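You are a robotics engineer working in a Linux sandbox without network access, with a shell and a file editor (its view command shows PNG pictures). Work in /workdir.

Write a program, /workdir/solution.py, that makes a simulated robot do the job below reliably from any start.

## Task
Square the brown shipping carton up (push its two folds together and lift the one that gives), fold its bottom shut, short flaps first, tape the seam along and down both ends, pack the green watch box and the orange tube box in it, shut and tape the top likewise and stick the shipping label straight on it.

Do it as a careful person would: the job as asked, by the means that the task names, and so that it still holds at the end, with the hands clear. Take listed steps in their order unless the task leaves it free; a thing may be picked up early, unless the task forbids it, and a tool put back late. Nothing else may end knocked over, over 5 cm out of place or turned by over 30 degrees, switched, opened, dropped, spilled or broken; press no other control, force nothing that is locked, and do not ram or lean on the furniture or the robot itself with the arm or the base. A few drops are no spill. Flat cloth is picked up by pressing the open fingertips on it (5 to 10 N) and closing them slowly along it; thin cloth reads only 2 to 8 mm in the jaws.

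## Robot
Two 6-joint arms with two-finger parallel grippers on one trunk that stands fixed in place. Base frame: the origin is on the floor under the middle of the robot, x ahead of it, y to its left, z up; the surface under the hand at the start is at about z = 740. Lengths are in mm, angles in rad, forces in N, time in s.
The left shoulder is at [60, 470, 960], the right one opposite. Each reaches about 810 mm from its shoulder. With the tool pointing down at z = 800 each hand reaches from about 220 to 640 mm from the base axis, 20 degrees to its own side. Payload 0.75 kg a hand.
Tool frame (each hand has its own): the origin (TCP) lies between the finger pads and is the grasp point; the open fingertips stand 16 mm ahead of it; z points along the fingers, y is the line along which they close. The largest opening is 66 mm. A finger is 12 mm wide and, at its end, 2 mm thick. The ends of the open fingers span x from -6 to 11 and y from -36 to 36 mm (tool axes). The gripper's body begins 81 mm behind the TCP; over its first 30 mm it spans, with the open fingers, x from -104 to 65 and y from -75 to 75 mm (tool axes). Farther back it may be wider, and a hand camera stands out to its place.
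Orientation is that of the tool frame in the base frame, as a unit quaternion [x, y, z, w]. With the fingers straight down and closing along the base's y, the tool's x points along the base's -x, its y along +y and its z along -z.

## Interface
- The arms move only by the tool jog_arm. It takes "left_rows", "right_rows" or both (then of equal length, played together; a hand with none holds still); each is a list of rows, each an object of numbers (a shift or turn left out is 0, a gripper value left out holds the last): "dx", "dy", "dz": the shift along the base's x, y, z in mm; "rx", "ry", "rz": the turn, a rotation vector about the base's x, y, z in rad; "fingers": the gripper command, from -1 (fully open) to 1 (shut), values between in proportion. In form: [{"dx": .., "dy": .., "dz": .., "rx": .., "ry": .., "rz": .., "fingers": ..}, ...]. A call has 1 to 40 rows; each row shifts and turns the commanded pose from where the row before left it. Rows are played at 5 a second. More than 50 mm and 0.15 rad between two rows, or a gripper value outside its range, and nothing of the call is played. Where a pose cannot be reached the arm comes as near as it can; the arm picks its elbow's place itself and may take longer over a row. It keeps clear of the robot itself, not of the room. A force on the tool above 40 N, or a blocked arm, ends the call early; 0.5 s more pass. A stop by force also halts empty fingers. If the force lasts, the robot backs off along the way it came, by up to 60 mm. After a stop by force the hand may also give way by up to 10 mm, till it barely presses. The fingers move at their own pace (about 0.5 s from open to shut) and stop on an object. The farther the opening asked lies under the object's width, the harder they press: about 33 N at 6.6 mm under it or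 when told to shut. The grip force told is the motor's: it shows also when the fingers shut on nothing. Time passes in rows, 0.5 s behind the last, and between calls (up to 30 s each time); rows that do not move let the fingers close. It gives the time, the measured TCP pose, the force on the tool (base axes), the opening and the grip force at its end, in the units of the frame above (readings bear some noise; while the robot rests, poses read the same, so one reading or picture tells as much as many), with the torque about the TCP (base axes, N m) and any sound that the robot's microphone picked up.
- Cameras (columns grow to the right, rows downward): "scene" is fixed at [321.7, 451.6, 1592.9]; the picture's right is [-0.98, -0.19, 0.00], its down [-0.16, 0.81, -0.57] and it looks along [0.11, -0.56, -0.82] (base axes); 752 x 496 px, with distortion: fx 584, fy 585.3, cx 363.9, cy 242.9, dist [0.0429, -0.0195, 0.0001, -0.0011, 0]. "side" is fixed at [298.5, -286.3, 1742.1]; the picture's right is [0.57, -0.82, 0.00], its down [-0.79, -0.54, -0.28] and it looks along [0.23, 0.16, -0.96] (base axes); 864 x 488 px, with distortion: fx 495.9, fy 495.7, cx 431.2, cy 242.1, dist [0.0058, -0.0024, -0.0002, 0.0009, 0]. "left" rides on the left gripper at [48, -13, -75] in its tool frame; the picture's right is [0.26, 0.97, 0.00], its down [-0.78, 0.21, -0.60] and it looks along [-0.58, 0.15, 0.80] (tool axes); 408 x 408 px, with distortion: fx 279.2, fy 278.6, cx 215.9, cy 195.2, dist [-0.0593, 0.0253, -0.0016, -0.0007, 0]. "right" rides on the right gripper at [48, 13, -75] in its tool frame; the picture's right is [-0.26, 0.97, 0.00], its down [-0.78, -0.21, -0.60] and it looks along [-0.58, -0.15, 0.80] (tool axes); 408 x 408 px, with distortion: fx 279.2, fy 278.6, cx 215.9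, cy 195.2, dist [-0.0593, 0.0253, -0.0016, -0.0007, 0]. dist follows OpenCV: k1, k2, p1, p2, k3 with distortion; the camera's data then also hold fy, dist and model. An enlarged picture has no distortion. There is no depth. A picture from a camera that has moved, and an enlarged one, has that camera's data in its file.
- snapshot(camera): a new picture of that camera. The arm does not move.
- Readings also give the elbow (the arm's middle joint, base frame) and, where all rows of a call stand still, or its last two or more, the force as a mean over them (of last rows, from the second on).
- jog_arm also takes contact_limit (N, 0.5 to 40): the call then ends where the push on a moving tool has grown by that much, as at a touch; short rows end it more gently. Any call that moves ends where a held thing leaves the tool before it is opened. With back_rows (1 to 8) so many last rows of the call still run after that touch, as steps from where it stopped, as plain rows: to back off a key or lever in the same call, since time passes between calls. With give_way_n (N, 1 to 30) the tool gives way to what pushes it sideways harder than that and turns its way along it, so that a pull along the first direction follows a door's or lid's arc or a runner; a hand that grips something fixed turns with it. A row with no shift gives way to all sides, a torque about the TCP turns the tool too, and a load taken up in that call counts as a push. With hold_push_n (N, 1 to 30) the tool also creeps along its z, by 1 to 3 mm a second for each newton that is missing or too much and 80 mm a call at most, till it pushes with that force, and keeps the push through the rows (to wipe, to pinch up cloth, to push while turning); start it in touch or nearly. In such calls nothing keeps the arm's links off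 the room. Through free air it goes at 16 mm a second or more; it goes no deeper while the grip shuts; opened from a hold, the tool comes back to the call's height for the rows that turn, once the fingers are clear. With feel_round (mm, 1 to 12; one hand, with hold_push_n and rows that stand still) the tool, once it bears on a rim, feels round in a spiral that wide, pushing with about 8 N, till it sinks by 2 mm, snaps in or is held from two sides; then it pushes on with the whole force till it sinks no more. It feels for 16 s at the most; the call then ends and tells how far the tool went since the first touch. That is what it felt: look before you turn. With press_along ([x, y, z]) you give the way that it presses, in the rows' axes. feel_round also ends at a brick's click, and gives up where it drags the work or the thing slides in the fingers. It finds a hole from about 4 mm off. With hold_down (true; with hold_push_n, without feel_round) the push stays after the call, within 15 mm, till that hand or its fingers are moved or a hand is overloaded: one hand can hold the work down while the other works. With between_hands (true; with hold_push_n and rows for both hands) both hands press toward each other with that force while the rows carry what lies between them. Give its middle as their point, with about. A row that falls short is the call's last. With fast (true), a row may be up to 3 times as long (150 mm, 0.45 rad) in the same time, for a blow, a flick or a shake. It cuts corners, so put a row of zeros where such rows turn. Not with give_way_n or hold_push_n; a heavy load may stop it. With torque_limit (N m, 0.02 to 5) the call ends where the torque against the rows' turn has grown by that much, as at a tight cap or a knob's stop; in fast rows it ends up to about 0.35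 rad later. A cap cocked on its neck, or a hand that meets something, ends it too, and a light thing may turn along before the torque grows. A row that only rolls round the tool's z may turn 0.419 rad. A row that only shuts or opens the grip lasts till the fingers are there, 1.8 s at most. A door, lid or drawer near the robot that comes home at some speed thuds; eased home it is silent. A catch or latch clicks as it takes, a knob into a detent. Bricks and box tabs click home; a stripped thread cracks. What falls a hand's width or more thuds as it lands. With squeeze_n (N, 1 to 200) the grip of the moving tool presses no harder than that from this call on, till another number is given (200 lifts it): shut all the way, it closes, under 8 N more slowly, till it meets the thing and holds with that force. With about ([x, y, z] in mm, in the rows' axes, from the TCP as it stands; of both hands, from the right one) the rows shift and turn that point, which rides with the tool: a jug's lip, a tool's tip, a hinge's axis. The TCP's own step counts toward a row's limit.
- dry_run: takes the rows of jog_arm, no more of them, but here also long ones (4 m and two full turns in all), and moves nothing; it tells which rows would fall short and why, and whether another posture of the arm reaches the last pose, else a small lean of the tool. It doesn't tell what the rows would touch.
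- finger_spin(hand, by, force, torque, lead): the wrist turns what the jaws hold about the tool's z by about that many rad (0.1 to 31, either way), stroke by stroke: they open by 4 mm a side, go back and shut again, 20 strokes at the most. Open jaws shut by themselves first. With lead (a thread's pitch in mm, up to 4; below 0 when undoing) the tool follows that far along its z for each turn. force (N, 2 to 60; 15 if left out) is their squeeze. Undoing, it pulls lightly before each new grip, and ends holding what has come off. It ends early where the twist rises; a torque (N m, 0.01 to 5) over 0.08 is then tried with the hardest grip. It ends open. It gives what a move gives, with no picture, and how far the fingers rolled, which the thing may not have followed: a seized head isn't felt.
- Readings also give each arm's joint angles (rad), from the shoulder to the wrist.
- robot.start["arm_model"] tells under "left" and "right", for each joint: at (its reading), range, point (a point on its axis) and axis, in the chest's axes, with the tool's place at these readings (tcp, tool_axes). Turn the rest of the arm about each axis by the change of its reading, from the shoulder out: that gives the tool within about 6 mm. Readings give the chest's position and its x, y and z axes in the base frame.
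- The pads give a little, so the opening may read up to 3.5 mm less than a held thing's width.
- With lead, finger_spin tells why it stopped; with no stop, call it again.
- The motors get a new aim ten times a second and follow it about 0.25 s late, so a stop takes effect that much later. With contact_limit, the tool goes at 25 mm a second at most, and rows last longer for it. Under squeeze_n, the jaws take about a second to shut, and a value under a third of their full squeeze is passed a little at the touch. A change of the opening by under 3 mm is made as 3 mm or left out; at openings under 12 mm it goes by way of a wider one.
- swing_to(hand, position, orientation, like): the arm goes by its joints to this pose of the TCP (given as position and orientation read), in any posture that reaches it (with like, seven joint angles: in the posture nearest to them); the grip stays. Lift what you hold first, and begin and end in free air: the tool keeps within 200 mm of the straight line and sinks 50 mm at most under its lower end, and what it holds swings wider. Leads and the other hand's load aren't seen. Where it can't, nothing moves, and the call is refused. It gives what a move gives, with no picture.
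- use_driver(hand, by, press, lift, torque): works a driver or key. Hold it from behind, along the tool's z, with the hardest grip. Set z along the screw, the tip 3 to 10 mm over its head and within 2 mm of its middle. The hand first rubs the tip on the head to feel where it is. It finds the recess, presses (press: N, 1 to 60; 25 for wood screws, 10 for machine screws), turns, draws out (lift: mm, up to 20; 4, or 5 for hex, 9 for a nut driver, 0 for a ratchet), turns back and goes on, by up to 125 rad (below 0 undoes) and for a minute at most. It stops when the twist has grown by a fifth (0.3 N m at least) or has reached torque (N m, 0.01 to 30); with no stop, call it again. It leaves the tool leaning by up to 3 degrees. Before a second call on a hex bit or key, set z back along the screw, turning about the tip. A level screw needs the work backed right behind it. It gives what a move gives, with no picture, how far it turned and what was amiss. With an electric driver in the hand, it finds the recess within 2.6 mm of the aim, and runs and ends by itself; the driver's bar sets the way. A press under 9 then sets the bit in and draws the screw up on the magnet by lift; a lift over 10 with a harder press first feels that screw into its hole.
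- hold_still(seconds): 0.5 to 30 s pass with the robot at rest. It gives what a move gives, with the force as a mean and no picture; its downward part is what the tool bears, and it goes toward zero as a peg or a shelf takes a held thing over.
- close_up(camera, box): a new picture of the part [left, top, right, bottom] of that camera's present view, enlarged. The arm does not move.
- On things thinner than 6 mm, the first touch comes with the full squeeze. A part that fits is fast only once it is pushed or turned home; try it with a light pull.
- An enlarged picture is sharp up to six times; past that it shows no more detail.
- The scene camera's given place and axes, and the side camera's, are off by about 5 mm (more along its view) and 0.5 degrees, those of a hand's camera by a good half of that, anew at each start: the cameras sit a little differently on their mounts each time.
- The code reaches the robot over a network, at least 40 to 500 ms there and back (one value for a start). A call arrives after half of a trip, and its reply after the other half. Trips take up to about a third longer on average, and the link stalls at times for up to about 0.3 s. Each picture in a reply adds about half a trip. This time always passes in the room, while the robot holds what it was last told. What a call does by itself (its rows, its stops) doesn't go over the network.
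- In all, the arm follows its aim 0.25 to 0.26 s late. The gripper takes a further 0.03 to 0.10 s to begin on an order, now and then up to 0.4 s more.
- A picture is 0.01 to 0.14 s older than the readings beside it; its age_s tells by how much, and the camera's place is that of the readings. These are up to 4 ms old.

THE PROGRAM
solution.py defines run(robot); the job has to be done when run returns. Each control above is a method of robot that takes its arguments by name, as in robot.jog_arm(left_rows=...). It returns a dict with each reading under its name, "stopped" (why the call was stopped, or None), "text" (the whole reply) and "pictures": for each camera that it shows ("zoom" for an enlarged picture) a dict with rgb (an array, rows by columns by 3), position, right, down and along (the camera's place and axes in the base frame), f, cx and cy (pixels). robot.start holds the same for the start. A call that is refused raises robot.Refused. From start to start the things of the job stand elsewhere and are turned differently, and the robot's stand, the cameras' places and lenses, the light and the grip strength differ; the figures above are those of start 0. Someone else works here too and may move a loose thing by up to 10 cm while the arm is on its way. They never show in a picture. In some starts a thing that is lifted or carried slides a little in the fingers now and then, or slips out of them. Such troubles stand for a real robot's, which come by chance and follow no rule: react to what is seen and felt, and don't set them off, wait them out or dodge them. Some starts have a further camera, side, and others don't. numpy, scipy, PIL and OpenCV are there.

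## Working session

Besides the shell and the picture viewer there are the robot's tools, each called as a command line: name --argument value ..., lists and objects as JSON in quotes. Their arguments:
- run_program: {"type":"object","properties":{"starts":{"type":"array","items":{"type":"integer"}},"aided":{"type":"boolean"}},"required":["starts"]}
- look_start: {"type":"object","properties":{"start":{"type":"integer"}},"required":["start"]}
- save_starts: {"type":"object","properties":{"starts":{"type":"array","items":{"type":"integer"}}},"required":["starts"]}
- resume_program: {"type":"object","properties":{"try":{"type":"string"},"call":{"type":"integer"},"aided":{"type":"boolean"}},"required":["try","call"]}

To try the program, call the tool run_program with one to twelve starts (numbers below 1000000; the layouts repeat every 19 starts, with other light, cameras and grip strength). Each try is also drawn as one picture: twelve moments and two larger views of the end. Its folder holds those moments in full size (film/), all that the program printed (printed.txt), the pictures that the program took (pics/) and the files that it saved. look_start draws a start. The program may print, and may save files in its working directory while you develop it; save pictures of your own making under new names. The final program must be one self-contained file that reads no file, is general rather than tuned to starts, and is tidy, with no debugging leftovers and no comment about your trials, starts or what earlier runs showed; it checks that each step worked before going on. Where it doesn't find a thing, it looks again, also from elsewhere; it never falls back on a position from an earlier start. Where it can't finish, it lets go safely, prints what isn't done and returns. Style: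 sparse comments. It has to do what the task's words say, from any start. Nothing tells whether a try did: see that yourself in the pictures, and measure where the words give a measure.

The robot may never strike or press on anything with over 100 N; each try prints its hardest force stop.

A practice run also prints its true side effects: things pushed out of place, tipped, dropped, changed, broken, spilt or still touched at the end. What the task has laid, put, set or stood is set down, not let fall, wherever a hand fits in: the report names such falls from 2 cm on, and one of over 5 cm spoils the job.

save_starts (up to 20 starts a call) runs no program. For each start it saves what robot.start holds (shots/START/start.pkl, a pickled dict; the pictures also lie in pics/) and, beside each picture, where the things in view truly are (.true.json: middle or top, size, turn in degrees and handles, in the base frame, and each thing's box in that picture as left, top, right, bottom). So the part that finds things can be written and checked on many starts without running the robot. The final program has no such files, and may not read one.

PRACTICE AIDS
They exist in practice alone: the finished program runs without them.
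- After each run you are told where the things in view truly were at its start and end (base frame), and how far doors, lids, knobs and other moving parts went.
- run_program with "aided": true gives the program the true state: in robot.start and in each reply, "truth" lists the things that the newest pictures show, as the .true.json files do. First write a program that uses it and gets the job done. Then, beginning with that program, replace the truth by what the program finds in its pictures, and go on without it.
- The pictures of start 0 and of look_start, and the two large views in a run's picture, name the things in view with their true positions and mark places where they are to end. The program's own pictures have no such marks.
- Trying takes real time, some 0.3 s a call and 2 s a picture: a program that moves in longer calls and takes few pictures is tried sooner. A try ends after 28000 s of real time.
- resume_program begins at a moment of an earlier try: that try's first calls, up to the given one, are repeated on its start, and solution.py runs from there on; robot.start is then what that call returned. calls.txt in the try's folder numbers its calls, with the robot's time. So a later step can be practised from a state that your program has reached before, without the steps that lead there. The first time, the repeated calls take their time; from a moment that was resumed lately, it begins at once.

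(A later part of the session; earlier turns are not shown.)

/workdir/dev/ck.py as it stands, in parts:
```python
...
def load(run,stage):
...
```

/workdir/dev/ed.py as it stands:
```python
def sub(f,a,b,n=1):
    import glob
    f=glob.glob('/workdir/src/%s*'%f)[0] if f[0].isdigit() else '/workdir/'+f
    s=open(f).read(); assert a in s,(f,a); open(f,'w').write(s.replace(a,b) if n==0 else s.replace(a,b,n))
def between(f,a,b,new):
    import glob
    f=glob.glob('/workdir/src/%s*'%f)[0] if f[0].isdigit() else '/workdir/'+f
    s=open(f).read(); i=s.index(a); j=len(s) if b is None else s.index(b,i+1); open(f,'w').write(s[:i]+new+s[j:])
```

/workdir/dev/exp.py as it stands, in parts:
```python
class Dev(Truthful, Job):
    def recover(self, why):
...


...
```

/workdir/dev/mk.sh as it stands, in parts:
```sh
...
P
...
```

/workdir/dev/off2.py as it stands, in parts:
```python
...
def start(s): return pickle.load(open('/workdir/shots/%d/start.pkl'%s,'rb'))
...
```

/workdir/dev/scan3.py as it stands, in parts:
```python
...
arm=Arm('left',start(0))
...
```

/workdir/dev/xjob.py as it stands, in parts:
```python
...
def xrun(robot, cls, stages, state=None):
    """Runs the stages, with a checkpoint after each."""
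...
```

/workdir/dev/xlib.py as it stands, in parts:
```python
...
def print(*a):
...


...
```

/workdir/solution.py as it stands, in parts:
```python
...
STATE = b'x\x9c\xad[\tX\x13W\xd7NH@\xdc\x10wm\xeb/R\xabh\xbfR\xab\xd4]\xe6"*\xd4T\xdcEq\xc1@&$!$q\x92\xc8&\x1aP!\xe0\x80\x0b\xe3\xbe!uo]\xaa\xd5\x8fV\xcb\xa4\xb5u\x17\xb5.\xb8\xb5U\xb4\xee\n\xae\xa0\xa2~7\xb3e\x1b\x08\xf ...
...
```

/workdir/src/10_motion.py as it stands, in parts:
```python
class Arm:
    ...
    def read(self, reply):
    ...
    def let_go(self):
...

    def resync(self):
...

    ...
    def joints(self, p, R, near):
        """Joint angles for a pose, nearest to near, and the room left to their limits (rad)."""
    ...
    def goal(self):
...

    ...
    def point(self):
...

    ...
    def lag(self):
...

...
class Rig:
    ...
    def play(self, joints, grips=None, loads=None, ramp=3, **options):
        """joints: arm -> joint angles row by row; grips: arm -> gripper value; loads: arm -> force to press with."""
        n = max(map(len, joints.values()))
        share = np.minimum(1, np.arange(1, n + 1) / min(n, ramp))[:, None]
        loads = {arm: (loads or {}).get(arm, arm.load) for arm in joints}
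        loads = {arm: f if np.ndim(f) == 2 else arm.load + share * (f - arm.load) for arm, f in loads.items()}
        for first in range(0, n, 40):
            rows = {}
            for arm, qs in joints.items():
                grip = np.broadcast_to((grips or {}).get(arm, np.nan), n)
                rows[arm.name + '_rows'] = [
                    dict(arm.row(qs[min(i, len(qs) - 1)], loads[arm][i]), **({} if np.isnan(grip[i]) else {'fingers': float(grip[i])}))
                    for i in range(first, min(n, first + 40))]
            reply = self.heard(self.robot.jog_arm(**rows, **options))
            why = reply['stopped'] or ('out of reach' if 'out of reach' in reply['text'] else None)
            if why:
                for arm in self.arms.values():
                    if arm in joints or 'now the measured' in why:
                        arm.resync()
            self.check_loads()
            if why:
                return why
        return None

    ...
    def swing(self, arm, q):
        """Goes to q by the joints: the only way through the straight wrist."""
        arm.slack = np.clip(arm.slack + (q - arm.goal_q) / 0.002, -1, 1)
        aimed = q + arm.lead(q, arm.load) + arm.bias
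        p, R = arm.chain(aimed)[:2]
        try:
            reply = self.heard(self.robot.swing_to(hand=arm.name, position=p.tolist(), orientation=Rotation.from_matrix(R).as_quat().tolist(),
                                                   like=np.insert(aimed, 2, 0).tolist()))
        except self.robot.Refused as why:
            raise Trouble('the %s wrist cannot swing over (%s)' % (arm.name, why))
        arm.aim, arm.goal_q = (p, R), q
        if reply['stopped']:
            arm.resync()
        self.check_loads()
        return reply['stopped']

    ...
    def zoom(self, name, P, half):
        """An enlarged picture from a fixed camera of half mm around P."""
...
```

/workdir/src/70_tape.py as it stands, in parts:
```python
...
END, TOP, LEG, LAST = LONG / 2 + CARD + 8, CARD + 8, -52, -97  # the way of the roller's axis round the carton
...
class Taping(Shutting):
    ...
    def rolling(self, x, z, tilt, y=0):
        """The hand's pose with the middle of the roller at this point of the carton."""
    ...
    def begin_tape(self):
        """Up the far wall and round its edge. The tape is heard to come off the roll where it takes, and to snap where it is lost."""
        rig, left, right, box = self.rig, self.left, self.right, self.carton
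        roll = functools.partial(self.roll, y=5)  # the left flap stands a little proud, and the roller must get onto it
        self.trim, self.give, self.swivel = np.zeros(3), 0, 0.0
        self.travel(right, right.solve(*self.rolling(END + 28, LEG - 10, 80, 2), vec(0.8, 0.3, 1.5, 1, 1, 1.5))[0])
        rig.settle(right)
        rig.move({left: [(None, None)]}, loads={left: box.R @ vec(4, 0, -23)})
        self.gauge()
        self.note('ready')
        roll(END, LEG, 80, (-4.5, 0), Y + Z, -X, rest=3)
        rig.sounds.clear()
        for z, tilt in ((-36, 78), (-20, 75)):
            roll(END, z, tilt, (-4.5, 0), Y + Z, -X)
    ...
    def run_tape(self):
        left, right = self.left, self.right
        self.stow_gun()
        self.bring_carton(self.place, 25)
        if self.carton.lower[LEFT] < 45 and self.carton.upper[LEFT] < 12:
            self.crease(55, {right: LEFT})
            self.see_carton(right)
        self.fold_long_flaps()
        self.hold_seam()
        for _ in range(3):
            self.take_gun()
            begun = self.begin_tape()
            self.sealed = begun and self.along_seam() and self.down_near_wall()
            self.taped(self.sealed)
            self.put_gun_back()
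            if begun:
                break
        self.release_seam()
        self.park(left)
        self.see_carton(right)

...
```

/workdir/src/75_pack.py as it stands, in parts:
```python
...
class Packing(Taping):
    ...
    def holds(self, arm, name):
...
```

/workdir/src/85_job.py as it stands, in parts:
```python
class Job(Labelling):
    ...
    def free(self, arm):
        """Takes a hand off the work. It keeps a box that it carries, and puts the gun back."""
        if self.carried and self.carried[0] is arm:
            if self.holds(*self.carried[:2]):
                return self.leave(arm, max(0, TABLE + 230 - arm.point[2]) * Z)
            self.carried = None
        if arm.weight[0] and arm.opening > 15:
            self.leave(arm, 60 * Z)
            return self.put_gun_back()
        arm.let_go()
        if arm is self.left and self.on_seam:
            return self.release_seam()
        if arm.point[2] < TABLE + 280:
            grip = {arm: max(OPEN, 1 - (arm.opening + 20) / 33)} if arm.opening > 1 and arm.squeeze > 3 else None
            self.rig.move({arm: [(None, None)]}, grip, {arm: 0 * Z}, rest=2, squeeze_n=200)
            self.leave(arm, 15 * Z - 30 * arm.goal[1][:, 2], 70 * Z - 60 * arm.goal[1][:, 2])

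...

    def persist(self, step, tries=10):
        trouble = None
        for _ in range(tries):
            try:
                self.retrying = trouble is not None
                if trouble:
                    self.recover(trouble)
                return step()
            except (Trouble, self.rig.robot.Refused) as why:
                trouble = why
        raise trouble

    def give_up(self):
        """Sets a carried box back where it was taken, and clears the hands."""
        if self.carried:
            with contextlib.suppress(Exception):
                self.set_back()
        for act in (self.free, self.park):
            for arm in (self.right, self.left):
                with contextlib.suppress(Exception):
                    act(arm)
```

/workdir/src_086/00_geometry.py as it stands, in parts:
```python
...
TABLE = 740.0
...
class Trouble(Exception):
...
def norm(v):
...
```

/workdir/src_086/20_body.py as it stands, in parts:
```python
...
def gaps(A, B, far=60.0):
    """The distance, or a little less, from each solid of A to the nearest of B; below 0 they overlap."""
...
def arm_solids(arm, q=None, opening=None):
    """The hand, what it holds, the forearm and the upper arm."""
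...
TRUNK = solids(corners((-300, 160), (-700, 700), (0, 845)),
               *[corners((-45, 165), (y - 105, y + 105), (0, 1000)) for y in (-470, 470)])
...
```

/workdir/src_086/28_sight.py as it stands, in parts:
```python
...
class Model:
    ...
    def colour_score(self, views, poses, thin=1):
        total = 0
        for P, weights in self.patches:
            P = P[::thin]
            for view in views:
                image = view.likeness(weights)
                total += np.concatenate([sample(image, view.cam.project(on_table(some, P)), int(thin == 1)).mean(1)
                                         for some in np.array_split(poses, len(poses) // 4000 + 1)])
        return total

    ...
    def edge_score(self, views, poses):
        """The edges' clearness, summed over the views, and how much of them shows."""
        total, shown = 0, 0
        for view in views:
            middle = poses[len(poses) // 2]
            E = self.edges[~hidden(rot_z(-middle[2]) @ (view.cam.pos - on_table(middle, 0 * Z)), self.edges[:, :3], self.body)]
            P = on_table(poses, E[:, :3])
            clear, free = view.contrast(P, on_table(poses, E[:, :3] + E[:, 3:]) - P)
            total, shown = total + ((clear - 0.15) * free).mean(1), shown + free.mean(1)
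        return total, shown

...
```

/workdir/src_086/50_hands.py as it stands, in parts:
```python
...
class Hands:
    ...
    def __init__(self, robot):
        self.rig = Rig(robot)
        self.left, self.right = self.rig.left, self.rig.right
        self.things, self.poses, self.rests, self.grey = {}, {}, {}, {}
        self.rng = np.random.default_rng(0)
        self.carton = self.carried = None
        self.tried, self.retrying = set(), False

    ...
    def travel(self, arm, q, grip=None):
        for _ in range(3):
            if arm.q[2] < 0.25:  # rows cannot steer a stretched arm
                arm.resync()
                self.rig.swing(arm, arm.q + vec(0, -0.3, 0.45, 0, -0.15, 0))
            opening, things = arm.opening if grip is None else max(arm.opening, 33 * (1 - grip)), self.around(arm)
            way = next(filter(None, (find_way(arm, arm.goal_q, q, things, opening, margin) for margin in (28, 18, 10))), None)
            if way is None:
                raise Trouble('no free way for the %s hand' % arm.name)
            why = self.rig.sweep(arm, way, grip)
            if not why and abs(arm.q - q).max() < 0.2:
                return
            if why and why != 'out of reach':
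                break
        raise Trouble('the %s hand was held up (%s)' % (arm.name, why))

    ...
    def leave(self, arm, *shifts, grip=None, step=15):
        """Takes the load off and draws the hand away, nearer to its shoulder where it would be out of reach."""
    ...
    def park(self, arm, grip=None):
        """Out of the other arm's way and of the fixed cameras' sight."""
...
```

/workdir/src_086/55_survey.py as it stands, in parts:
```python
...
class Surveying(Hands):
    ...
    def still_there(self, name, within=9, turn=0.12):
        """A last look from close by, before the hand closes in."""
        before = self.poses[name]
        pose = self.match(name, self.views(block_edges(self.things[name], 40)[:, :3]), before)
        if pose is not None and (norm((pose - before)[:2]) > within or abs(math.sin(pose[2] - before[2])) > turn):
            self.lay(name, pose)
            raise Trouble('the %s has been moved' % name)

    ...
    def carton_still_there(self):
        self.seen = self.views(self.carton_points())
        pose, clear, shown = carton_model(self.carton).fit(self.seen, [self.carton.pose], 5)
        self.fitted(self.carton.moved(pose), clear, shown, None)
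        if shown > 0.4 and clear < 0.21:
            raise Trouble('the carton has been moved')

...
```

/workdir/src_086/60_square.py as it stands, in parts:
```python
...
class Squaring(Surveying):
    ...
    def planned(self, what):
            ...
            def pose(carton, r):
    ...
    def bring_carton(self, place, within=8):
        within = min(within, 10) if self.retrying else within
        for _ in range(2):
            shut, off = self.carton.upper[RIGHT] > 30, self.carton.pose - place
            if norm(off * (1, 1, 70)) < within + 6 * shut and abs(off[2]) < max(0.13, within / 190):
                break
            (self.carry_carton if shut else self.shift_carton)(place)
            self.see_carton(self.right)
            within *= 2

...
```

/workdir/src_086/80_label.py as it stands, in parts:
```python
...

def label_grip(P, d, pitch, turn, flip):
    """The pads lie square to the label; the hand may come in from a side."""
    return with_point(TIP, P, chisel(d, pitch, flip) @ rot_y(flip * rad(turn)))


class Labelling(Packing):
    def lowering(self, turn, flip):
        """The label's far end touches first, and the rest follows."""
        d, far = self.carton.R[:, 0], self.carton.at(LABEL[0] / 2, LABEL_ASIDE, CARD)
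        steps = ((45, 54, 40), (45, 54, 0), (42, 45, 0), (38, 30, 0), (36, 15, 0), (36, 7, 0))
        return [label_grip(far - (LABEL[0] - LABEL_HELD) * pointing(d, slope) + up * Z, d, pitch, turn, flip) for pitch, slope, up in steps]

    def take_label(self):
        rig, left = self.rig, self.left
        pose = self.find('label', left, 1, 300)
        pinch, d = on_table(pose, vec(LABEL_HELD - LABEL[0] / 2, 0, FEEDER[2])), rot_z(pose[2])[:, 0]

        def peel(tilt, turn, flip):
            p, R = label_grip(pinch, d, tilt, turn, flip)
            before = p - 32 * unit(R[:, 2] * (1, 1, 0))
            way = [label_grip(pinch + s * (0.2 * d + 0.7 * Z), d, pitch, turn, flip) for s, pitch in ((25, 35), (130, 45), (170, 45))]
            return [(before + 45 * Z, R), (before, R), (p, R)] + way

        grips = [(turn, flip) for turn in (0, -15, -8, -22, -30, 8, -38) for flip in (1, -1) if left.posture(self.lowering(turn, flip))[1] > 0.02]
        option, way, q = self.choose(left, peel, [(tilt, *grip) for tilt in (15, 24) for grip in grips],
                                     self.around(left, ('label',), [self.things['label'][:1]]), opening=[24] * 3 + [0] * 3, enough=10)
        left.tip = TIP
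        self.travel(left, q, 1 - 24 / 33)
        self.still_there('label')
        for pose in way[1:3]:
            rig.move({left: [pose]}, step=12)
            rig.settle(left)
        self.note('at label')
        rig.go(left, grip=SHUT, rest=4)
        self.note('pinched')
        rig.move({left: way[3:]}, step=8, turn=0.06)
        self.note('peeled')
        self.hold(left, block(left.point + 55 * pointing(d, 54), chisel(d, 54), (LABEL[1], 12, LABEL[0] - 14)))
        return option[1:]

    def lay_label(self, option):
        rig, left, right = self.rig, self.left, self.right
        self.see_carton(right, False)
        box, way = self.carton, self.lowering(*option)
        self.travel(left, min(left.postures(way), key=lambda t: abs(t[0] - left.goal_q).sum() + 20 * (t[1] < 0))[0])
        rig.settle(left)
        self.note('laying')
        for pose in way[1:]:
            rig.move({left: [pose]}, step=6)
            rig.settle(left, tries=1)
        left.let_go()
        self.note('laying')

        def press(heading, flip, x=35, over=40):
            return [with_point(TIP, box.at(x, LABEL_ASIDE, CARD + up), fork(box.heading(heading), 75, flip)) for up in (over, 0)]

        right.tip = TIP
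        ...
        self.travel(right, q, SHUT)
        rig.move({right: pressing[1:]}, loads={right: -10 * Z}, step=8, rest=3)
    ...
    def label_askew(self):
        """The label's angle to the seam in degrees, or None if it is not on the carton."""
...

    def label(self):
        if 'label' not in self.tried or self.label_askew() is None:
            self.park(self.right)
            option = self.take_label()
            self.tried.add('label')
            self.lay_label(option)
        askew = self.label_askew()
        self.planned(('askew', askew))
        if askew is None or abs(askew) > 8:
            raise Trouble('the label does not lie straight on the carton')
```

```bash
cd /workdir; python3 - <<'P'
exec(open('dev/ed.py').read())
sub('28','''        total = 0
        for P, weights in self.patches:''','''        total = np.zeros(len(poses))
        for P, weights in self.patches:''')
sub('28','        total, shown = 0, 0\n','        total, shown = np.zeros((2, len(poses)))\n')
sub('10','''                    if arm in joints or 'now the measured' in why:''','''                    if arm in joints or reply['stopped']:''')
sub('10','''        if reply['stopped']:
            arm.resync()
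''','''        if reply['stopped']:
            self.left.resync()
            self.right.resync()
''')
sub('50','self.tried, self.retrying = set(), False','self.tried, self.retries = set(), 0')
sub('60','if self.retrying else','if self.retries else')
between('85','    def persist(','    def give_up(','''    def persist(self, step, tries=10):
        for self.retries in range(tries):
            try:
                if self.retries:
                    self.recover(trouble)
                return step()
            except (Trouble, self.rig.robot.Refused) as why:
                trouble = why
        raise trouble

''')
sub('55','''        """A last look from close by, before the hand closes in."""
        before = self.poses[name]
''','''        """A last look from close by, before the hand closes in. It shows little, so each alarm makes it more lenient."""
        before, within, turn = self.poses[name], within + 4 * self.retries, turn + 0.04 * self.retries
''')
sub('55','if shown > 0.4 and clear < 0.21:','if shown > 0.4 and clear < 0.21 - 0.02 * self.retries:')
sub('50','''            if not why and abs(arm.q - q).max() < 0.2:
                return
            if why and why != 'out of reach':
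                break
''','''            if not why and abs(arm.q - q).max() < 0.2 and norm(arm.pose[0] - arm.goal[0]) < 25:
                return
            if why and why != 'out of reach':
                break
            arm.resync()
''')
sub('70','self.rolling(END + 28, LEG - 10, 80, 2)','self.rolling(END + 28, LEG - 10, 74, 2)')
sub('70','''        self.bring_carton(self.place, 25)
''','''        self.bring_carton(self.place, 25 if self.carton.p[0] < 415 else 8)  # farther out, the shoulder can hardly lift the gun
''')
between('80','    def label(self)',None,'''    def label(self):
        if not self.label_grip and ('label' not in self.tried or self.label_askew() is None):
            self.park(self.right)
            self.take_label()
        if self.label_grip:
            self.lay_label()
        askew = self.label_askew()
        self.planned(('askew', askew))
        if askew is None or abs(askew) > 8:
            raise Trouble('the label does not lie straight on the carton')
''')
sub('80','''        return option[1:]

    def lay_label(self, option):''','''        self.label_grip = option[1:]
        self.tried.add('label')

    def lay_label(self):''')
sub('80','self.lowering(*option)','self.lowering(*self.label_grip)')
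sub('80','''        left.let_go()
''','''        left.let_go()
        self.label_grip = None
''')
sub('80','''class Labelling(Packing):
''','''class Labelling(Packing):
    label_grip = None

''')
s=open('src/80_label.py').read().replace('def label_grip(','def label_pose(').replace('label_grip(pinch','label_pose(pinch').replace('[label_grip(far','[label_pose(far'); open('src/80_label.py','w').write(s)
sub('85','''        """Takes a hand off the work. It keeps a box that it carries, and puts the gun back."""
        if self.carried and self.carried[0] is arm:
            if self.holds(*self.carried[:2]):
                return self.leave(arm, max(0, TABLE + 230 - arm.point[2]) * Z)
            self.carried = None
''','''        """Takes a hand off the work. It keeps a box or the label that it carries, and puts the gun back."""
        if self.carried and not self.holds(*self.carried[:2]):
            self.carried = None
        if self.carried and self.carried[0] is arm or self.label_grip and arm is self.left:
            return self.leave(arm, max(0, TABLE + 230 - arm.point[2]) * Z)
''')
P
grep -n "label_grip\|label_pose" src/*.py | cut -c1-120; sed -n 1,150p src/60_square.py
```

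```text
src/80_label.py:6:def label_pose(P, d, pitch, turn, flip):
src/80_label.py:12:    label_grip = None
src/80_label.py:18:        return [label_pose(far - (LABEL[0] - LABEL_HELD) * pointing(d, slope) + up * Z, d, pitch, tur
src/80_label.py:26:            p, R = label_pose(pinch, d, tilt, turn, flip)
src/80_label.py:28:            way = [label_pose(pinch + s * (0.2 * d + 0.7 * Z), d, pitch, turn, flip) for s, pitch in 
src/80_label.py:46:        self.label_grip = option[1:]
src/80_label.py:52:        box, way = self.carton, self.lowering(*self.label_grip)
src/80_label.py:60:        self.label_grip = None
src/80_label.py:96:        if not self.label_grip and ('label' not in self.tried or self.label_askew() is None):
src/80_label.py:99:        if self.label_grip:
src/85_job.py:23:        if self.carried and self.carried[0] is arm or self.label_grip and arm is self.left:


PINCH_AT, PINCH_DEPTH = 25.0, 40.0


def on_raised_flap(pose, x, r, angle):
    return on_table(pose, np.stack(np.broadcast_arrays(x, -53 - r * math.cos(rad(angle)), 10.5 + r * math.sin(rad(angle))), -1))


class Squaring(Surveying):
    def flat_gap(self, poses):
        things = np.concatenate([s for name, s in self.things.items() if name not in ('flat', 'table')] + [TRUNK])
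        flats = np.concatenate([block(on_table(pose, 15 * Z), rot_z(pose[2]), (SPAN, 258, 30)) for pose in poses])
        return min(gaps(flats, things).min(), min(pose[0] for pose in poses) - self.edge - 90)

    def drag(self, goal):
        """Open fingertips carry the flat carton along; rubbing round in small circles lets it turn with them."""
        rig, right, pose = self.rig, self.right, self.poses['flat']
        turn, right.tip = wrap(goal[2] - pose[2]), TIP

        def path(via, end, turn, ts):
            return np.column_stack([np.interp(ts, (0, 0.25, 0.75, 1), c) for c in zip(pose[:2], via, via, end)] + [pose[2] + turn * ts])

        via = (pose + goal)[:2] / 2
        ts = np.linspace(0.12, 0.88, 4 + int(abs(turn) / 0.25))
        via = via + max(grid((-90, 90), (-90, 90), 0, 15)[:, :2], key=lambda d: min(36, self.flat_gap(path(via + d, goal[:2], turn, ts))) - 0.1 * norm(d))
        end, turn = (goal[:2], 1.1 * turn) if abs(turn) < 1.1 else (via, math.copysign(1, turn))
        loops = math.ceil(abs(turn) / 0.3 - 0.2)
        ts = np.linspace(0, 1, 10 * loops + 11)
        circles = np.array([rot_z(2 * math.pi * (loops + 1) * t)[:, 0] for t in ts]) * np.interp(ts, (0, 0.15, 0.9, 1), (0, 32, 32, 0))[:, None] * (loops > 0)
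        poses = path(via, end, turn, ts)

        def rub(x, heading):
            way = [with_point(TIP, on_table(p, vec(x, 0, 12)) + c, fork(rot_z(p[2] + rad(heading))[:, 0], 90)) for p, c in zip(poses, circles)]
            return [(way[0][0] + 70 * Z, way[0][1])] + way

        _, way, q = self.choose(right, rub, [(x, h) for x in (0, 40, -40) for h in (90, 0, 180, 270)], self.around(right, ('flat', 'table')), opening=66, enough=12)
        self.travel(right, q, OPEN)
        self.still_there('flat')
        rig.move({right: [(way[1][0] + 8 * Z, None)]})
        rig.settle(right)
        rig.move({right: way[1:2]}, loads={right: -9 * Z}, rest=2)
        rig.move({right: way[2:]}, step=22, rest=1)
        for _ in range(2):
            rig.move({right: [(None, None)]}, loads={right: right.more([X, Y], 14)}, rest=2)
        rig.move({right: [(right.pose[0] + 5 * Z, None)]}, loads={right: 0 * Z}, step=2)
        self.leave(right, 80 * Z)
        self.lay('flat', poses[-1])
        self.find('flat', right, 1, 430)

    def raising(self, pose, pick):
        """The ways to hold the flat carton down, to lever its flap up and to pinch that."""
        left, right = self.left, self.right
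        ex, ey = rot_z(pose[2])[:, :2].T

        def hold(x, pitch, turn):
            return [with_point(vec(6, 0, 16), on_table(pose, vec(x, -20, z)), fork(rot_z(turn) @ ex, pitch)) for z in (60, 10)]

        def lever(pitch):
            return [with_point(vec(0, -33, 16), on_table(pose, vec(48, y, z)), chisel(ey, pitch)) for y, z in ((-138, 60), (-138, 4.5), (-50, 75))]

        yield pick(right, lever, [(48,), (52,)], self.around(right, ('flat', 'table', 'arm')), opening=66, skip=FINGERS, enough=12)
        yield pick(left, hold, [(x, p, t) for x in (-95, -135) for t in (0.2, 0.4, 0, 0.55, -0.2) for p in (46, 52)], self.around(left, ('flat', 'arm')), opening=66, skip=FINGERS, enough=12)

    def bring_flat(self, plans, spare=0):
        """Slides the flat carton to where these plans leave the hands room."""
        def room(pose, need):
            least = self.flat_gap([pose]) + 5 + spare * (pose is self.poses['flat'])
            for plan in plans(pose, self.best) if least > need else ():
                least = min(least, plan[0] + spare)
                if least <= need:
                    break
            return least

        for need in [4] * 4 + [2.2] * 5:
            pose = self.poses['flat']
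            if room(pose, need) > need:
                return
            places = corners(range(410, 501, 15), range(-320, -100, 15), np.radians([-105, -98, -91, -84, -60, -52]))
            best = 0, None
            for place in sorted(places, key=lambda p: norm(p[:2] - pose[:2]) + 100 * abs(wrap(p[2] - pose[2])) + 200 * (p[2] > -1.3)):
                least = 99
                for d in ((0, 0, 0), (-8, 0, 0.05), (8, -8, -0.05), (0, 8, 0.05)):
                    least = min(least, room(place + d, best[0] + 0.5)) if least > best[0] + 0.5 else 0
                best = max(best, (least, place), key=lambda b: b[0] - 0.5 * (b[1] is place))
                if best[0] > 7:
                    break
            self.planned(best)
            if best[1] is None:
                break
            self.drag(best[1])
        raise Trouble('the flat carton could not be brought within reach')

    def planned(self, what):
        pass

    def raise_flap(self):
        """The left hand holds the flat carton down while the right levers the upper long flap up."""
        rig, left, right, pose = self.rig, self.left, self.right, self.poses['flat']
        ex, ey = rot_z(pose[2])[:, :2].T
        left.tip, right.tip = vec(6, 0, 16), vec(0, -33, 16)

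        def W(*P):
            return on_table(pose, vec(*P))

        (_, way, q), (_, held, q_held) = self.raising(pose, self.choose)
        self.travel(right, q, OPEN)
        self.travel(left, q_held, OPEN)
        self.still_there('flat')
        R = way[0][1]
        rig.move({left: [(held[1][0] + 10 * Z, None)], right: [way[1]]})
        rig.settle(left, right)
        rig.move({left: [held[1]], right: [with_point(right.tip, W(48, -137, 4.5), R)]}, loads={left: -22 * Z})
        rig.move({right: [with_point(right.tip, W(48, -123, 4.5), R)]}, step=5)
        for a in (6, 14, 24, 36, 48, 60, 72, 84, 90):
            c, s = math.cos(rad(a)), math.sin(rad(a))
            edge, n = W(48, -53 - FLAP * c, 8.7 + FLAP * s), ey * s + Z * c
            push = min(9, max(right.more(n) @ n, min(1, a / 22) * 6)) * n
            steady = left.more([X, Y], 10) - (push - right.load) * (0.5, 0.5, 0)
            rig.move({right: [with_point(right.tip, edge + R[:, 2] * (8 + a / 12), R)], left: [(None, None)]}, loads={right: push, left: steady}, step=6)
        rig.move({right: [with_point(right.tip, W(48, y, z), R) for y, z in ((-90, 58), (-130, 75))], left: [(None, None)]},
                 loads={right: 0 * Z, left: -15 * Z}, step=12)
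        rig.move({left: [(left.pose[0] + 4 * Z, None), held[0], (held[0][0] + 70 * Z - 70 * ex, None)]}, loads={left: 0 * Z})
        self.park(left)

    def see_raised_flap(self):
        pose, scores = self.find('flat', self.right, 1, 400), {}
        for angle in range(0, 80, 2):
            rim = on_raised_flap(pose, np.array([-27, -27, 177, 177]), np.array([25, FLAP, FLAP, 25]), angle)
            E = lines(zip(rim, rim[1:]))
            scores[angle] = sum(((clear - 0.1) * free).mean() for clear, free in (view.contrast(E[:, :3], E[:, 3:]) for view in self.seen))
        down, up = (max((a for a in scores if (a >= 20) == raised), key=scores.get) for raised in (False, True))
        return up if up > 20 and scores[up] > 0.68 * scores[down] else down

    def bending(self, pose, flip):
        """The way to bend the pinched flap further, if it has come up too little."""
        return [(on_raised_flap(pose, PINCH_AT, PINCH_DEPTH, a), chisel(rot_z(pose[2])[:, 1], a, flip)) for a in (60, 76, 92, 76, 60, 44) if self.raised < 38]

    def pinching(self, pose, pick):
        before, at = (on_raised_flap(pose, PINCH_AT, r, max(self.raised, 34)) for r in (101, PINCH_DEPTH))

        def carry(flip, steeper):
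            R = chisel(rot_z(pose[2])[:, 1], max(42, self.raised) + steeper, flip)
            return [(before, R), (at, R), *self.bending(pose, flip), (at + 130 * Z, R)] + self.righting(flip)

        yield pick(self.right, carry, [(f, s) for s in (0, 7) for f in (1, -1)], self.around(self.right, ('flat', 'table', 'arm')), opening=40, skip=FINGERS, enough=4)

    def pinch_flap(self):
        rig, right, pose = self.rig, self.right, self.poses['flat']
        right.tip = np.zeros(3)
```

```bash
cd /workdir; python3 - <<'P'
exec(open('dev/ed.py').read())
between('85','    def persist(','    def give_up(','''    def persist(self, step, tries=10):
        trouble = None
        for attempt in range(tries):
            self.retries = attempt
            try:
                if trouble:
                    self.recover(trouble)
                return step()
            except (Trouble, self.rig.robot.Refused) as why:
                trouble = why
        raise trouble

''')
P
sed -n '58,100p' runs/091_start100/calls.txt | awk '{printf "%s:%s:%s ", $1,$2,substr($4,1,4)}'; echo; ls runs/091_start100/film | tr '\n' ' '
```

```text
58:136.2:jog_ 59:137.8:jog_ 60:139.4:jog_ 61:141.2:jog_ 62:143.3:jog_ 63:145.8:jog_ 64:146.2:clos 65:146.8:clos 66:147.6:snap 67:154.8:jog_ 68:159.2:jog_ 69:159.6:clos 70:160.3:clos 71:160.9:snap 72:161.6:snap 73:163.8:jog_ 74:164.9:jog_ 75:166.5:jog_ 76:167.6:jog_ 77:169.0:jog_ 78:170.5:jog_ 79:172.1:jog_ 80:173.7:jog_ 81:175.2:jog_ 82:176.8:jog_ 83:178.3:jog_ 84:179.6:jog_ 85:182.3:jog_ 86:184.6:jog_ 87:188.4:jog_ 88:194.3:jog_ 89:194.7:clos 90:195.4:clos 91:196.1:snap 92:199.4:jog_ 93:199.8:clos 94:200.6:clos 95:202.5:jog_ 96:203.6:jog_ 97:204.8:jog_ 98:205.9:jog_ 99:207.5:jog_ 100:213.8:jog_ 
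00_0s.png 01_53s.png 02_90s.png 03_155s.png 04_244s.png 05_387s.png 06_541s.png 07_745s.png 08_926s.png 09_1144s.png 10_1338s.png 11_1595s.png 
```

```bash
cd /workdir; cat > dev/exp.py <<'P'
class Dev(Truthful, Job):
    def raise_flap(self):
        V.append(1); super().raise_flap(); raise SystemExit

V = []
_play = Rig.play
def play(self, joints, *a, **k):
    r, l = self.right, self.left
    why = _play(self, joints, *a, **k)
    if V:
        print('   rows', max(map(len, joints.values())), 'R', r.point.round(), 'lag', r.lag.round(), 'q', r.q, 'F', r.force.round(), 'load', r.load.round(), 'L', l.point.round(), l.force.round(), 'gap %.0f %.0f' % (gaps(arm_solids(r), arm_solids(l)).min(), gaps(arm_solids(r)[:-2], TRUNK).min()), why and why[:40])
        if why: self.zoom('scene', r.point, 250); self.zoom('side', r.point, 250)
    return why
Rig.play = play


def run(robot):
    xrun(robot, Dev, 5, STATE)
P
dev/mk.sh 091_start100 0
```

```text
resume 091_start100 call 45 after find the things
```

resume_program --try "091_start100" --call 45 --aided true

```text
start 100: the program ran to its end; ended at 192 s after 44 calls; force stops 0; side effects: none; picture: runs/094_start100/film.png
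truly, at the start (base frame, mm): brown shipping carton middle [378.0, -127.0, 742.0], turned -83.0 degrees; green watch box middle [333.0, 130.0, 768.0], turned -163.0 degrees; brown shipping carton inside top [331.0, -133.0, 818.0], turned -83.0 degrees; orange tube box middle [468.0, 262.0, 768.0], turned -81.0 degrees; shipping label middle [575.0, 116.0, 815.0], turned -83.0 degrees; order board middle [396.0, 208.0, 744.0], turned -105.0 degrees; brown shipping carton left bottom flap middle [287.0, -108.0, 748.0], turned to 0.0 degrees (shut 90.0, open 0.0); brown shipping carton front bottom flap middle [287.0, -138.0, 742.0], turned to 0.0 degrees (shut 90.0, open 0.0); brown shipping carton left wall middle [374.0, -97.0, 748.0], turned to 2.0 degrees (shut 90.0, open 0.0); brown shipping carton back bottom flap middle [304.0, -287.0, 751.0], turned to 0.0 degrees (shut 90.0, open 0.0); brown shipping carton back wall middle [395.0, -276.0, 751.0], turned to 178.0 degrees (shut 90.0, open 0.0); brown shipping carton left top flap middle [461.0, -87.0, 748.0], turned to 0.0 degrees (shut 90.0, open 0.0); brown shipping carton front top flap middle [468.0, -117.0, 742.0], turned to 0.0 degrees (shut 90.0, open 0.0); brown shipping carton back top flap middle [486.0, -266.0, 751.0], turned to 0.0 degrees (shut 90.0, open 0.0); label feeder middle [601.0, 119.0, 777.0], turned -83.0 degrees
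truly, at the end (base frame, mm): brown shipping carton middle [429.0, -118.0, 742.0], turned -79.0 degrees; green watch box middle [333.0, 130.0, 768.0], turned -163.0 degrees; brown shipping carton inside top [383.0, -128.0, 818.0], turned -79.0 degrees; orange tube box middle [468.0, 262.0, 768.0], turned -81.0 degrees; shipping label middle [575.0, 116.0, 815.0], turned -83.0 degrees; brown shipping carton back bottom flap middle [379.0, -281.0, 777.0], turned to -43.0 degrees (shut 90.0, open 0.0); brown shipping carton right bottom flap middle [379.0, -312.0, 745.0], turned to 0.3 degrees (shut 90.0, open 0.0); brown shipping carton back wall middle [459.0, -265.0, 751.0], turned to 178.0 degrees (shut 90.0, open 0.0); brown shipping carton front bottom flap middle [340.0, -136.0, 742.0], turned to 0.0 degrees (shut 90.0, open 0.0); brown shipping carton left bottom flap middle [338.0, -106.0, 748.0], turned to 0.3 degrees (shut 90.0, open 0.0); brown shipping carton left wall middle [423.0, -89.0, 748.0], turned to 2.0 degrees (shut 90.0, open 0.0); brown shipping carton back top flap middle [548.0, -247.0, 751.0], turned to 0.0 degrees (shut 90.0, open 0.0); red tape gun middle [421.0, -494.0, 769.0], turned 12.0 degrees; brown shipping carton front top flap middle [519.0, -100.0, 742.0], turned to 0.0 degrees (shut 90.0, open 0.0); brown shipping carton left top flap middle [509.0, -72.0, 748.0], turned to 0.0 degrees (shut 90.0, open 0.0); order board middle [396.0, 208.0, 744.0], turned -105.0 degrees
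truly, parts that move: brown shipping carton left bottom flap turns from 90 (shut) to 0 (open) degrees: 0 at the start, 0 to 0.3 on the way, 0.3 at the end; brown shipping carton front bottom flap turns from 90 (shut) to 0 (open) degrees: 0 at the start, 0 to 0 on the way, 0 at the end; brown shipping carton left wall turns from 90 (shut) to 0 (open) degrees: 2 at the start, 2 to 2 on the way, 2 at the end; brown shipping carton back bottom flap turns from 90 (shut) to 0 (open) degrees: 0 at the start, -86.7 to 0 on the way, -43 at the end; brown shipping carton back wall turns from 90 (shut) to 0 (open) degrees: 178 at the start, 178 to 178 on the way, 178 at the end; brown shipping carton left top flap turns from 90 (shut) to 0 (open) degrees: 0 at the start, 0 to 0 on the way, 0 at the end; brown shipping carton front top flap turns from 90 (shut) to 0 (open) degrees: 0 at the start, 0 to 0 on the way, 0 at the end; brown shipping carton back top flap turns from 90 (shut) to 0 (open) degrees: 0 at the start, 0 to 0 on the way, 0 at the end
```

```bash
cd /workdir; dev/lg "" "rows|NOTE" | cut -c1-220 | head -30
```

```text
#### 094_start100
   rows 28 R [ 300. -265.  800.] lag [2. 1. 0.] q [ 0.95  0.09  2.55 -1.53  0.43 -2.45] F [ 1.  2. -2.] load [0. 0. 0.] L [ 291.  381. 1064.] [ 0. -0. -1.] gap 60 38 None
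   rows 17 R [ 299. -266.  799.] lag [2. 1. 1.] q [ 0.95  0.09  2.56 -1.54  0.43 -2.44] F [ 1.  2. -1.] load [0. 0. 0.] L [ 394. -113.  800.] [-3.  4.  1.] gap 60 37 None
   rows 2 R [ 296. -268.  742.] lag [5. 3. 2.] q [ 0.95  0.33  2.56 -1.97  0.47 -1.95] F [-2. -2.  1.] load [0. 0. 0.] L [ 397. -112.  758.] [-2.  5.  1.] gap 60 13 None
   rows 1 R [ 300. -265.  744.] lag [1. 1. 1.] q [ 0.96  0.33  2.55 -1.96  0.49 -1.96] F [-1. -2.  1.] load [0. 0. 0.] L [ 399. -104.  753.] [ 3. -6. -3.] gap 60 15 None
   rows 1 R [ 303. -265.  744.] lag [-1.  0.  0.] q [ 0.95  0.33  2.54 -1.96  0.48 -1.97] F [-0.  0. -3.] load [0. 0. 0.] L [ 400. -104.  753.] [ 1. -5. -2.] gap 60 18 None
   rows 1 R [ 302. -264.  745.] lag [-1. -1. -0.] q [ 0.95  0.33  2.55 -1.99  0.48 -1.93] F [ 2.  2. -3.] load [0. 0. 0.] L [ 399. -104.  753.] [ 2. -5. -3.] gap 60 17 None
   rows 1 R [ 302. -264.  745.] lag [-0. -1. -0.] q [ 0.95  0.33  2.55 -1.99  0.49 -1.93] F [-0. -1. -1.] load [0. 0. 0.] L [ 400. -104.  751.] [-3.  6. 18.] gap 60 17 None
   rows 3 R [ 315. -261.  744.] lag [ 1. -1.  1.] q [ 0.91  0.34  2.51 -2.    0.46 -1.97] F [-3. -2.  0.] load [0. 0. 0.] L [ 400. -104.  751.] [-5.  8. 18.] gap 60 30 None
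   rows 1 R [ 317. -262.  749.] lag [-1. -1.  1.] q [ 0.9   0.32  2.51 -1.95  0.45 -2.03] F [-1.  0. -5.] load [0. 0. 2.] L [ 401. -105.  751.] [-5.  6. 19.] gap 60 32 None
   rows 2 R [ 318. -262.  758.] lag [0. 0. 2.] q [ 0.9   0.29  2.51 -1.88  0.43 -2.11] F [-2. -1. -5.] load [1. 0. 4.] L [ 401. -105.  751.] [ 0.  1. 16.] gap 60 33 None
   rows 3 R [ 323. -264.  769.] lag [-0.  2.  3.] q [ 0.88  0.25  2.5  -1.81  0.42 -2.21] F [-3.  1. -7.] load [3. 0. 7.] L [ 402. -106.  751.] [ 4. -3. 13.] gap 60 38 None
   rows 3 R [ 331. -264.  783.] lag [0. 3. 2.] q [ 0.86  0.2   2.48 -1.67  0.39 -2.39] F [-4. -0. -5.] load [5. 1. 7.] L [ 403. -106.  751.] [ 6. -4. 14.] gap 60 47 None
   rows 3 R [ 343. -262.  794.] lag [-1.  3.  2.] q [ 0.83  0.18  2.44 -1.58  0.37 -2.52] F [-6. -1. -4.] load [7. 1. 6.] L [ 403. -105.  751.] [ 5.  0. 16.] gap 60 52 None
   rows 3 R [ 357. -260.  804.] lag [-1.  3.  0.] q [ 0.8   0.17  2.4  -1.47  0.36 -2.66] F [-5. -1. -3.] load [8. 1. 5.] L [ 403. -104.  751.] [ 9. -3. 13.] gap 60 60 None
   rows 3 R [ 371. -257.  809.] lag [-1.  2.  1.] q [ 0.76  0.17  2.36 -1.42  0.34 -2.76] F [-8. -3.  2.] load [8. 1. 3.] L [ 402. -104.  751.] [ 8. -1. 14.] gap 60 60 None
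   rows 3 R [ 387. -255.  813.] lag [-1.  2. -1.] q [ 0.73  0.19  2.3  -1.35  0.33 -2.85] F [-7. -2.  4.] load [8. 1. 1.] L [ 401. -104.  751.] [ 5.  4. 14.] gap 57 60 None
   rows 2 R [ 395. -254.  812.] lag [-0.  2.  0.] q [ 0.72  0.21  2.28 -1.36  0.32 -2.86] F [-8. -2.  3.] load [7. 1. 0.] L [ 401. -105.  751.] [ 3.  8. 16.] gap 55 60 None
   rows 9 R [ 309. -265.  812.] lag [-0.  1.  3.] q [ 0.92  0.05  2.53 -1.43  0.41 -2.59] F [ 3.  2. -2.] load [0. 0. 0.] L [ 401. -105.  751.] [ 0. -1. 14.] gap 60 42 None
   rows 7 R [ 309. -266.  812.] lag [0. 2. 3.] q [ 0.92  0.05  2.53 -1.42  0.42 -2.6 ] F [ 2.  2. -2.] load [0. 0. 0.] L [390. -36. 865.] [ 2. -4. -1.] gap 60 42 None
   rows 14 R [ 309. -266.  812.] lag [1. 2. 3.] q [ 0.92  0.05  2.53 -1.42  0.42 -2.6 ] F [ 1.  1. -1.] load [0. 0. 0.] L [ 295.  379. 1064.] [ 3. -1.  1.] gap 60 42 None
```

```bash
cd /workdir; cat > dev/exp.py <<'P'
class Dev(Truthful, Job):
    labels = ('laying',)


def run(robot):
    global NO_SIDE
    NO_SIDE = bool(round(robot.start['left_position'][0] * 10) % 2)
    print('NO_SIDE', NO_SIDE, list(robot.start.get('pictures', ())))
    xrun(robot, Dev, 99, STATE)
P
cp dev/exp.py dev/exp_noside.py; dev/mk.sh; dev/simall "0 4 8 13"; grep -E 'TROUBLE|GAVE|Error|== end' /tmp/sim_{0,4,8,13}.log
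```

```text
/tmp/sim_0.log:== end t=856 calls 422 cpu 13
/tmp/sim_4.log:== end t=909 calls 432 cpu 17
/tmp/sim_8.log:== end t=948 calls 454 cpu 24
/tmp/sim_13.log:== end t=892 calls 431 cpu 14
```

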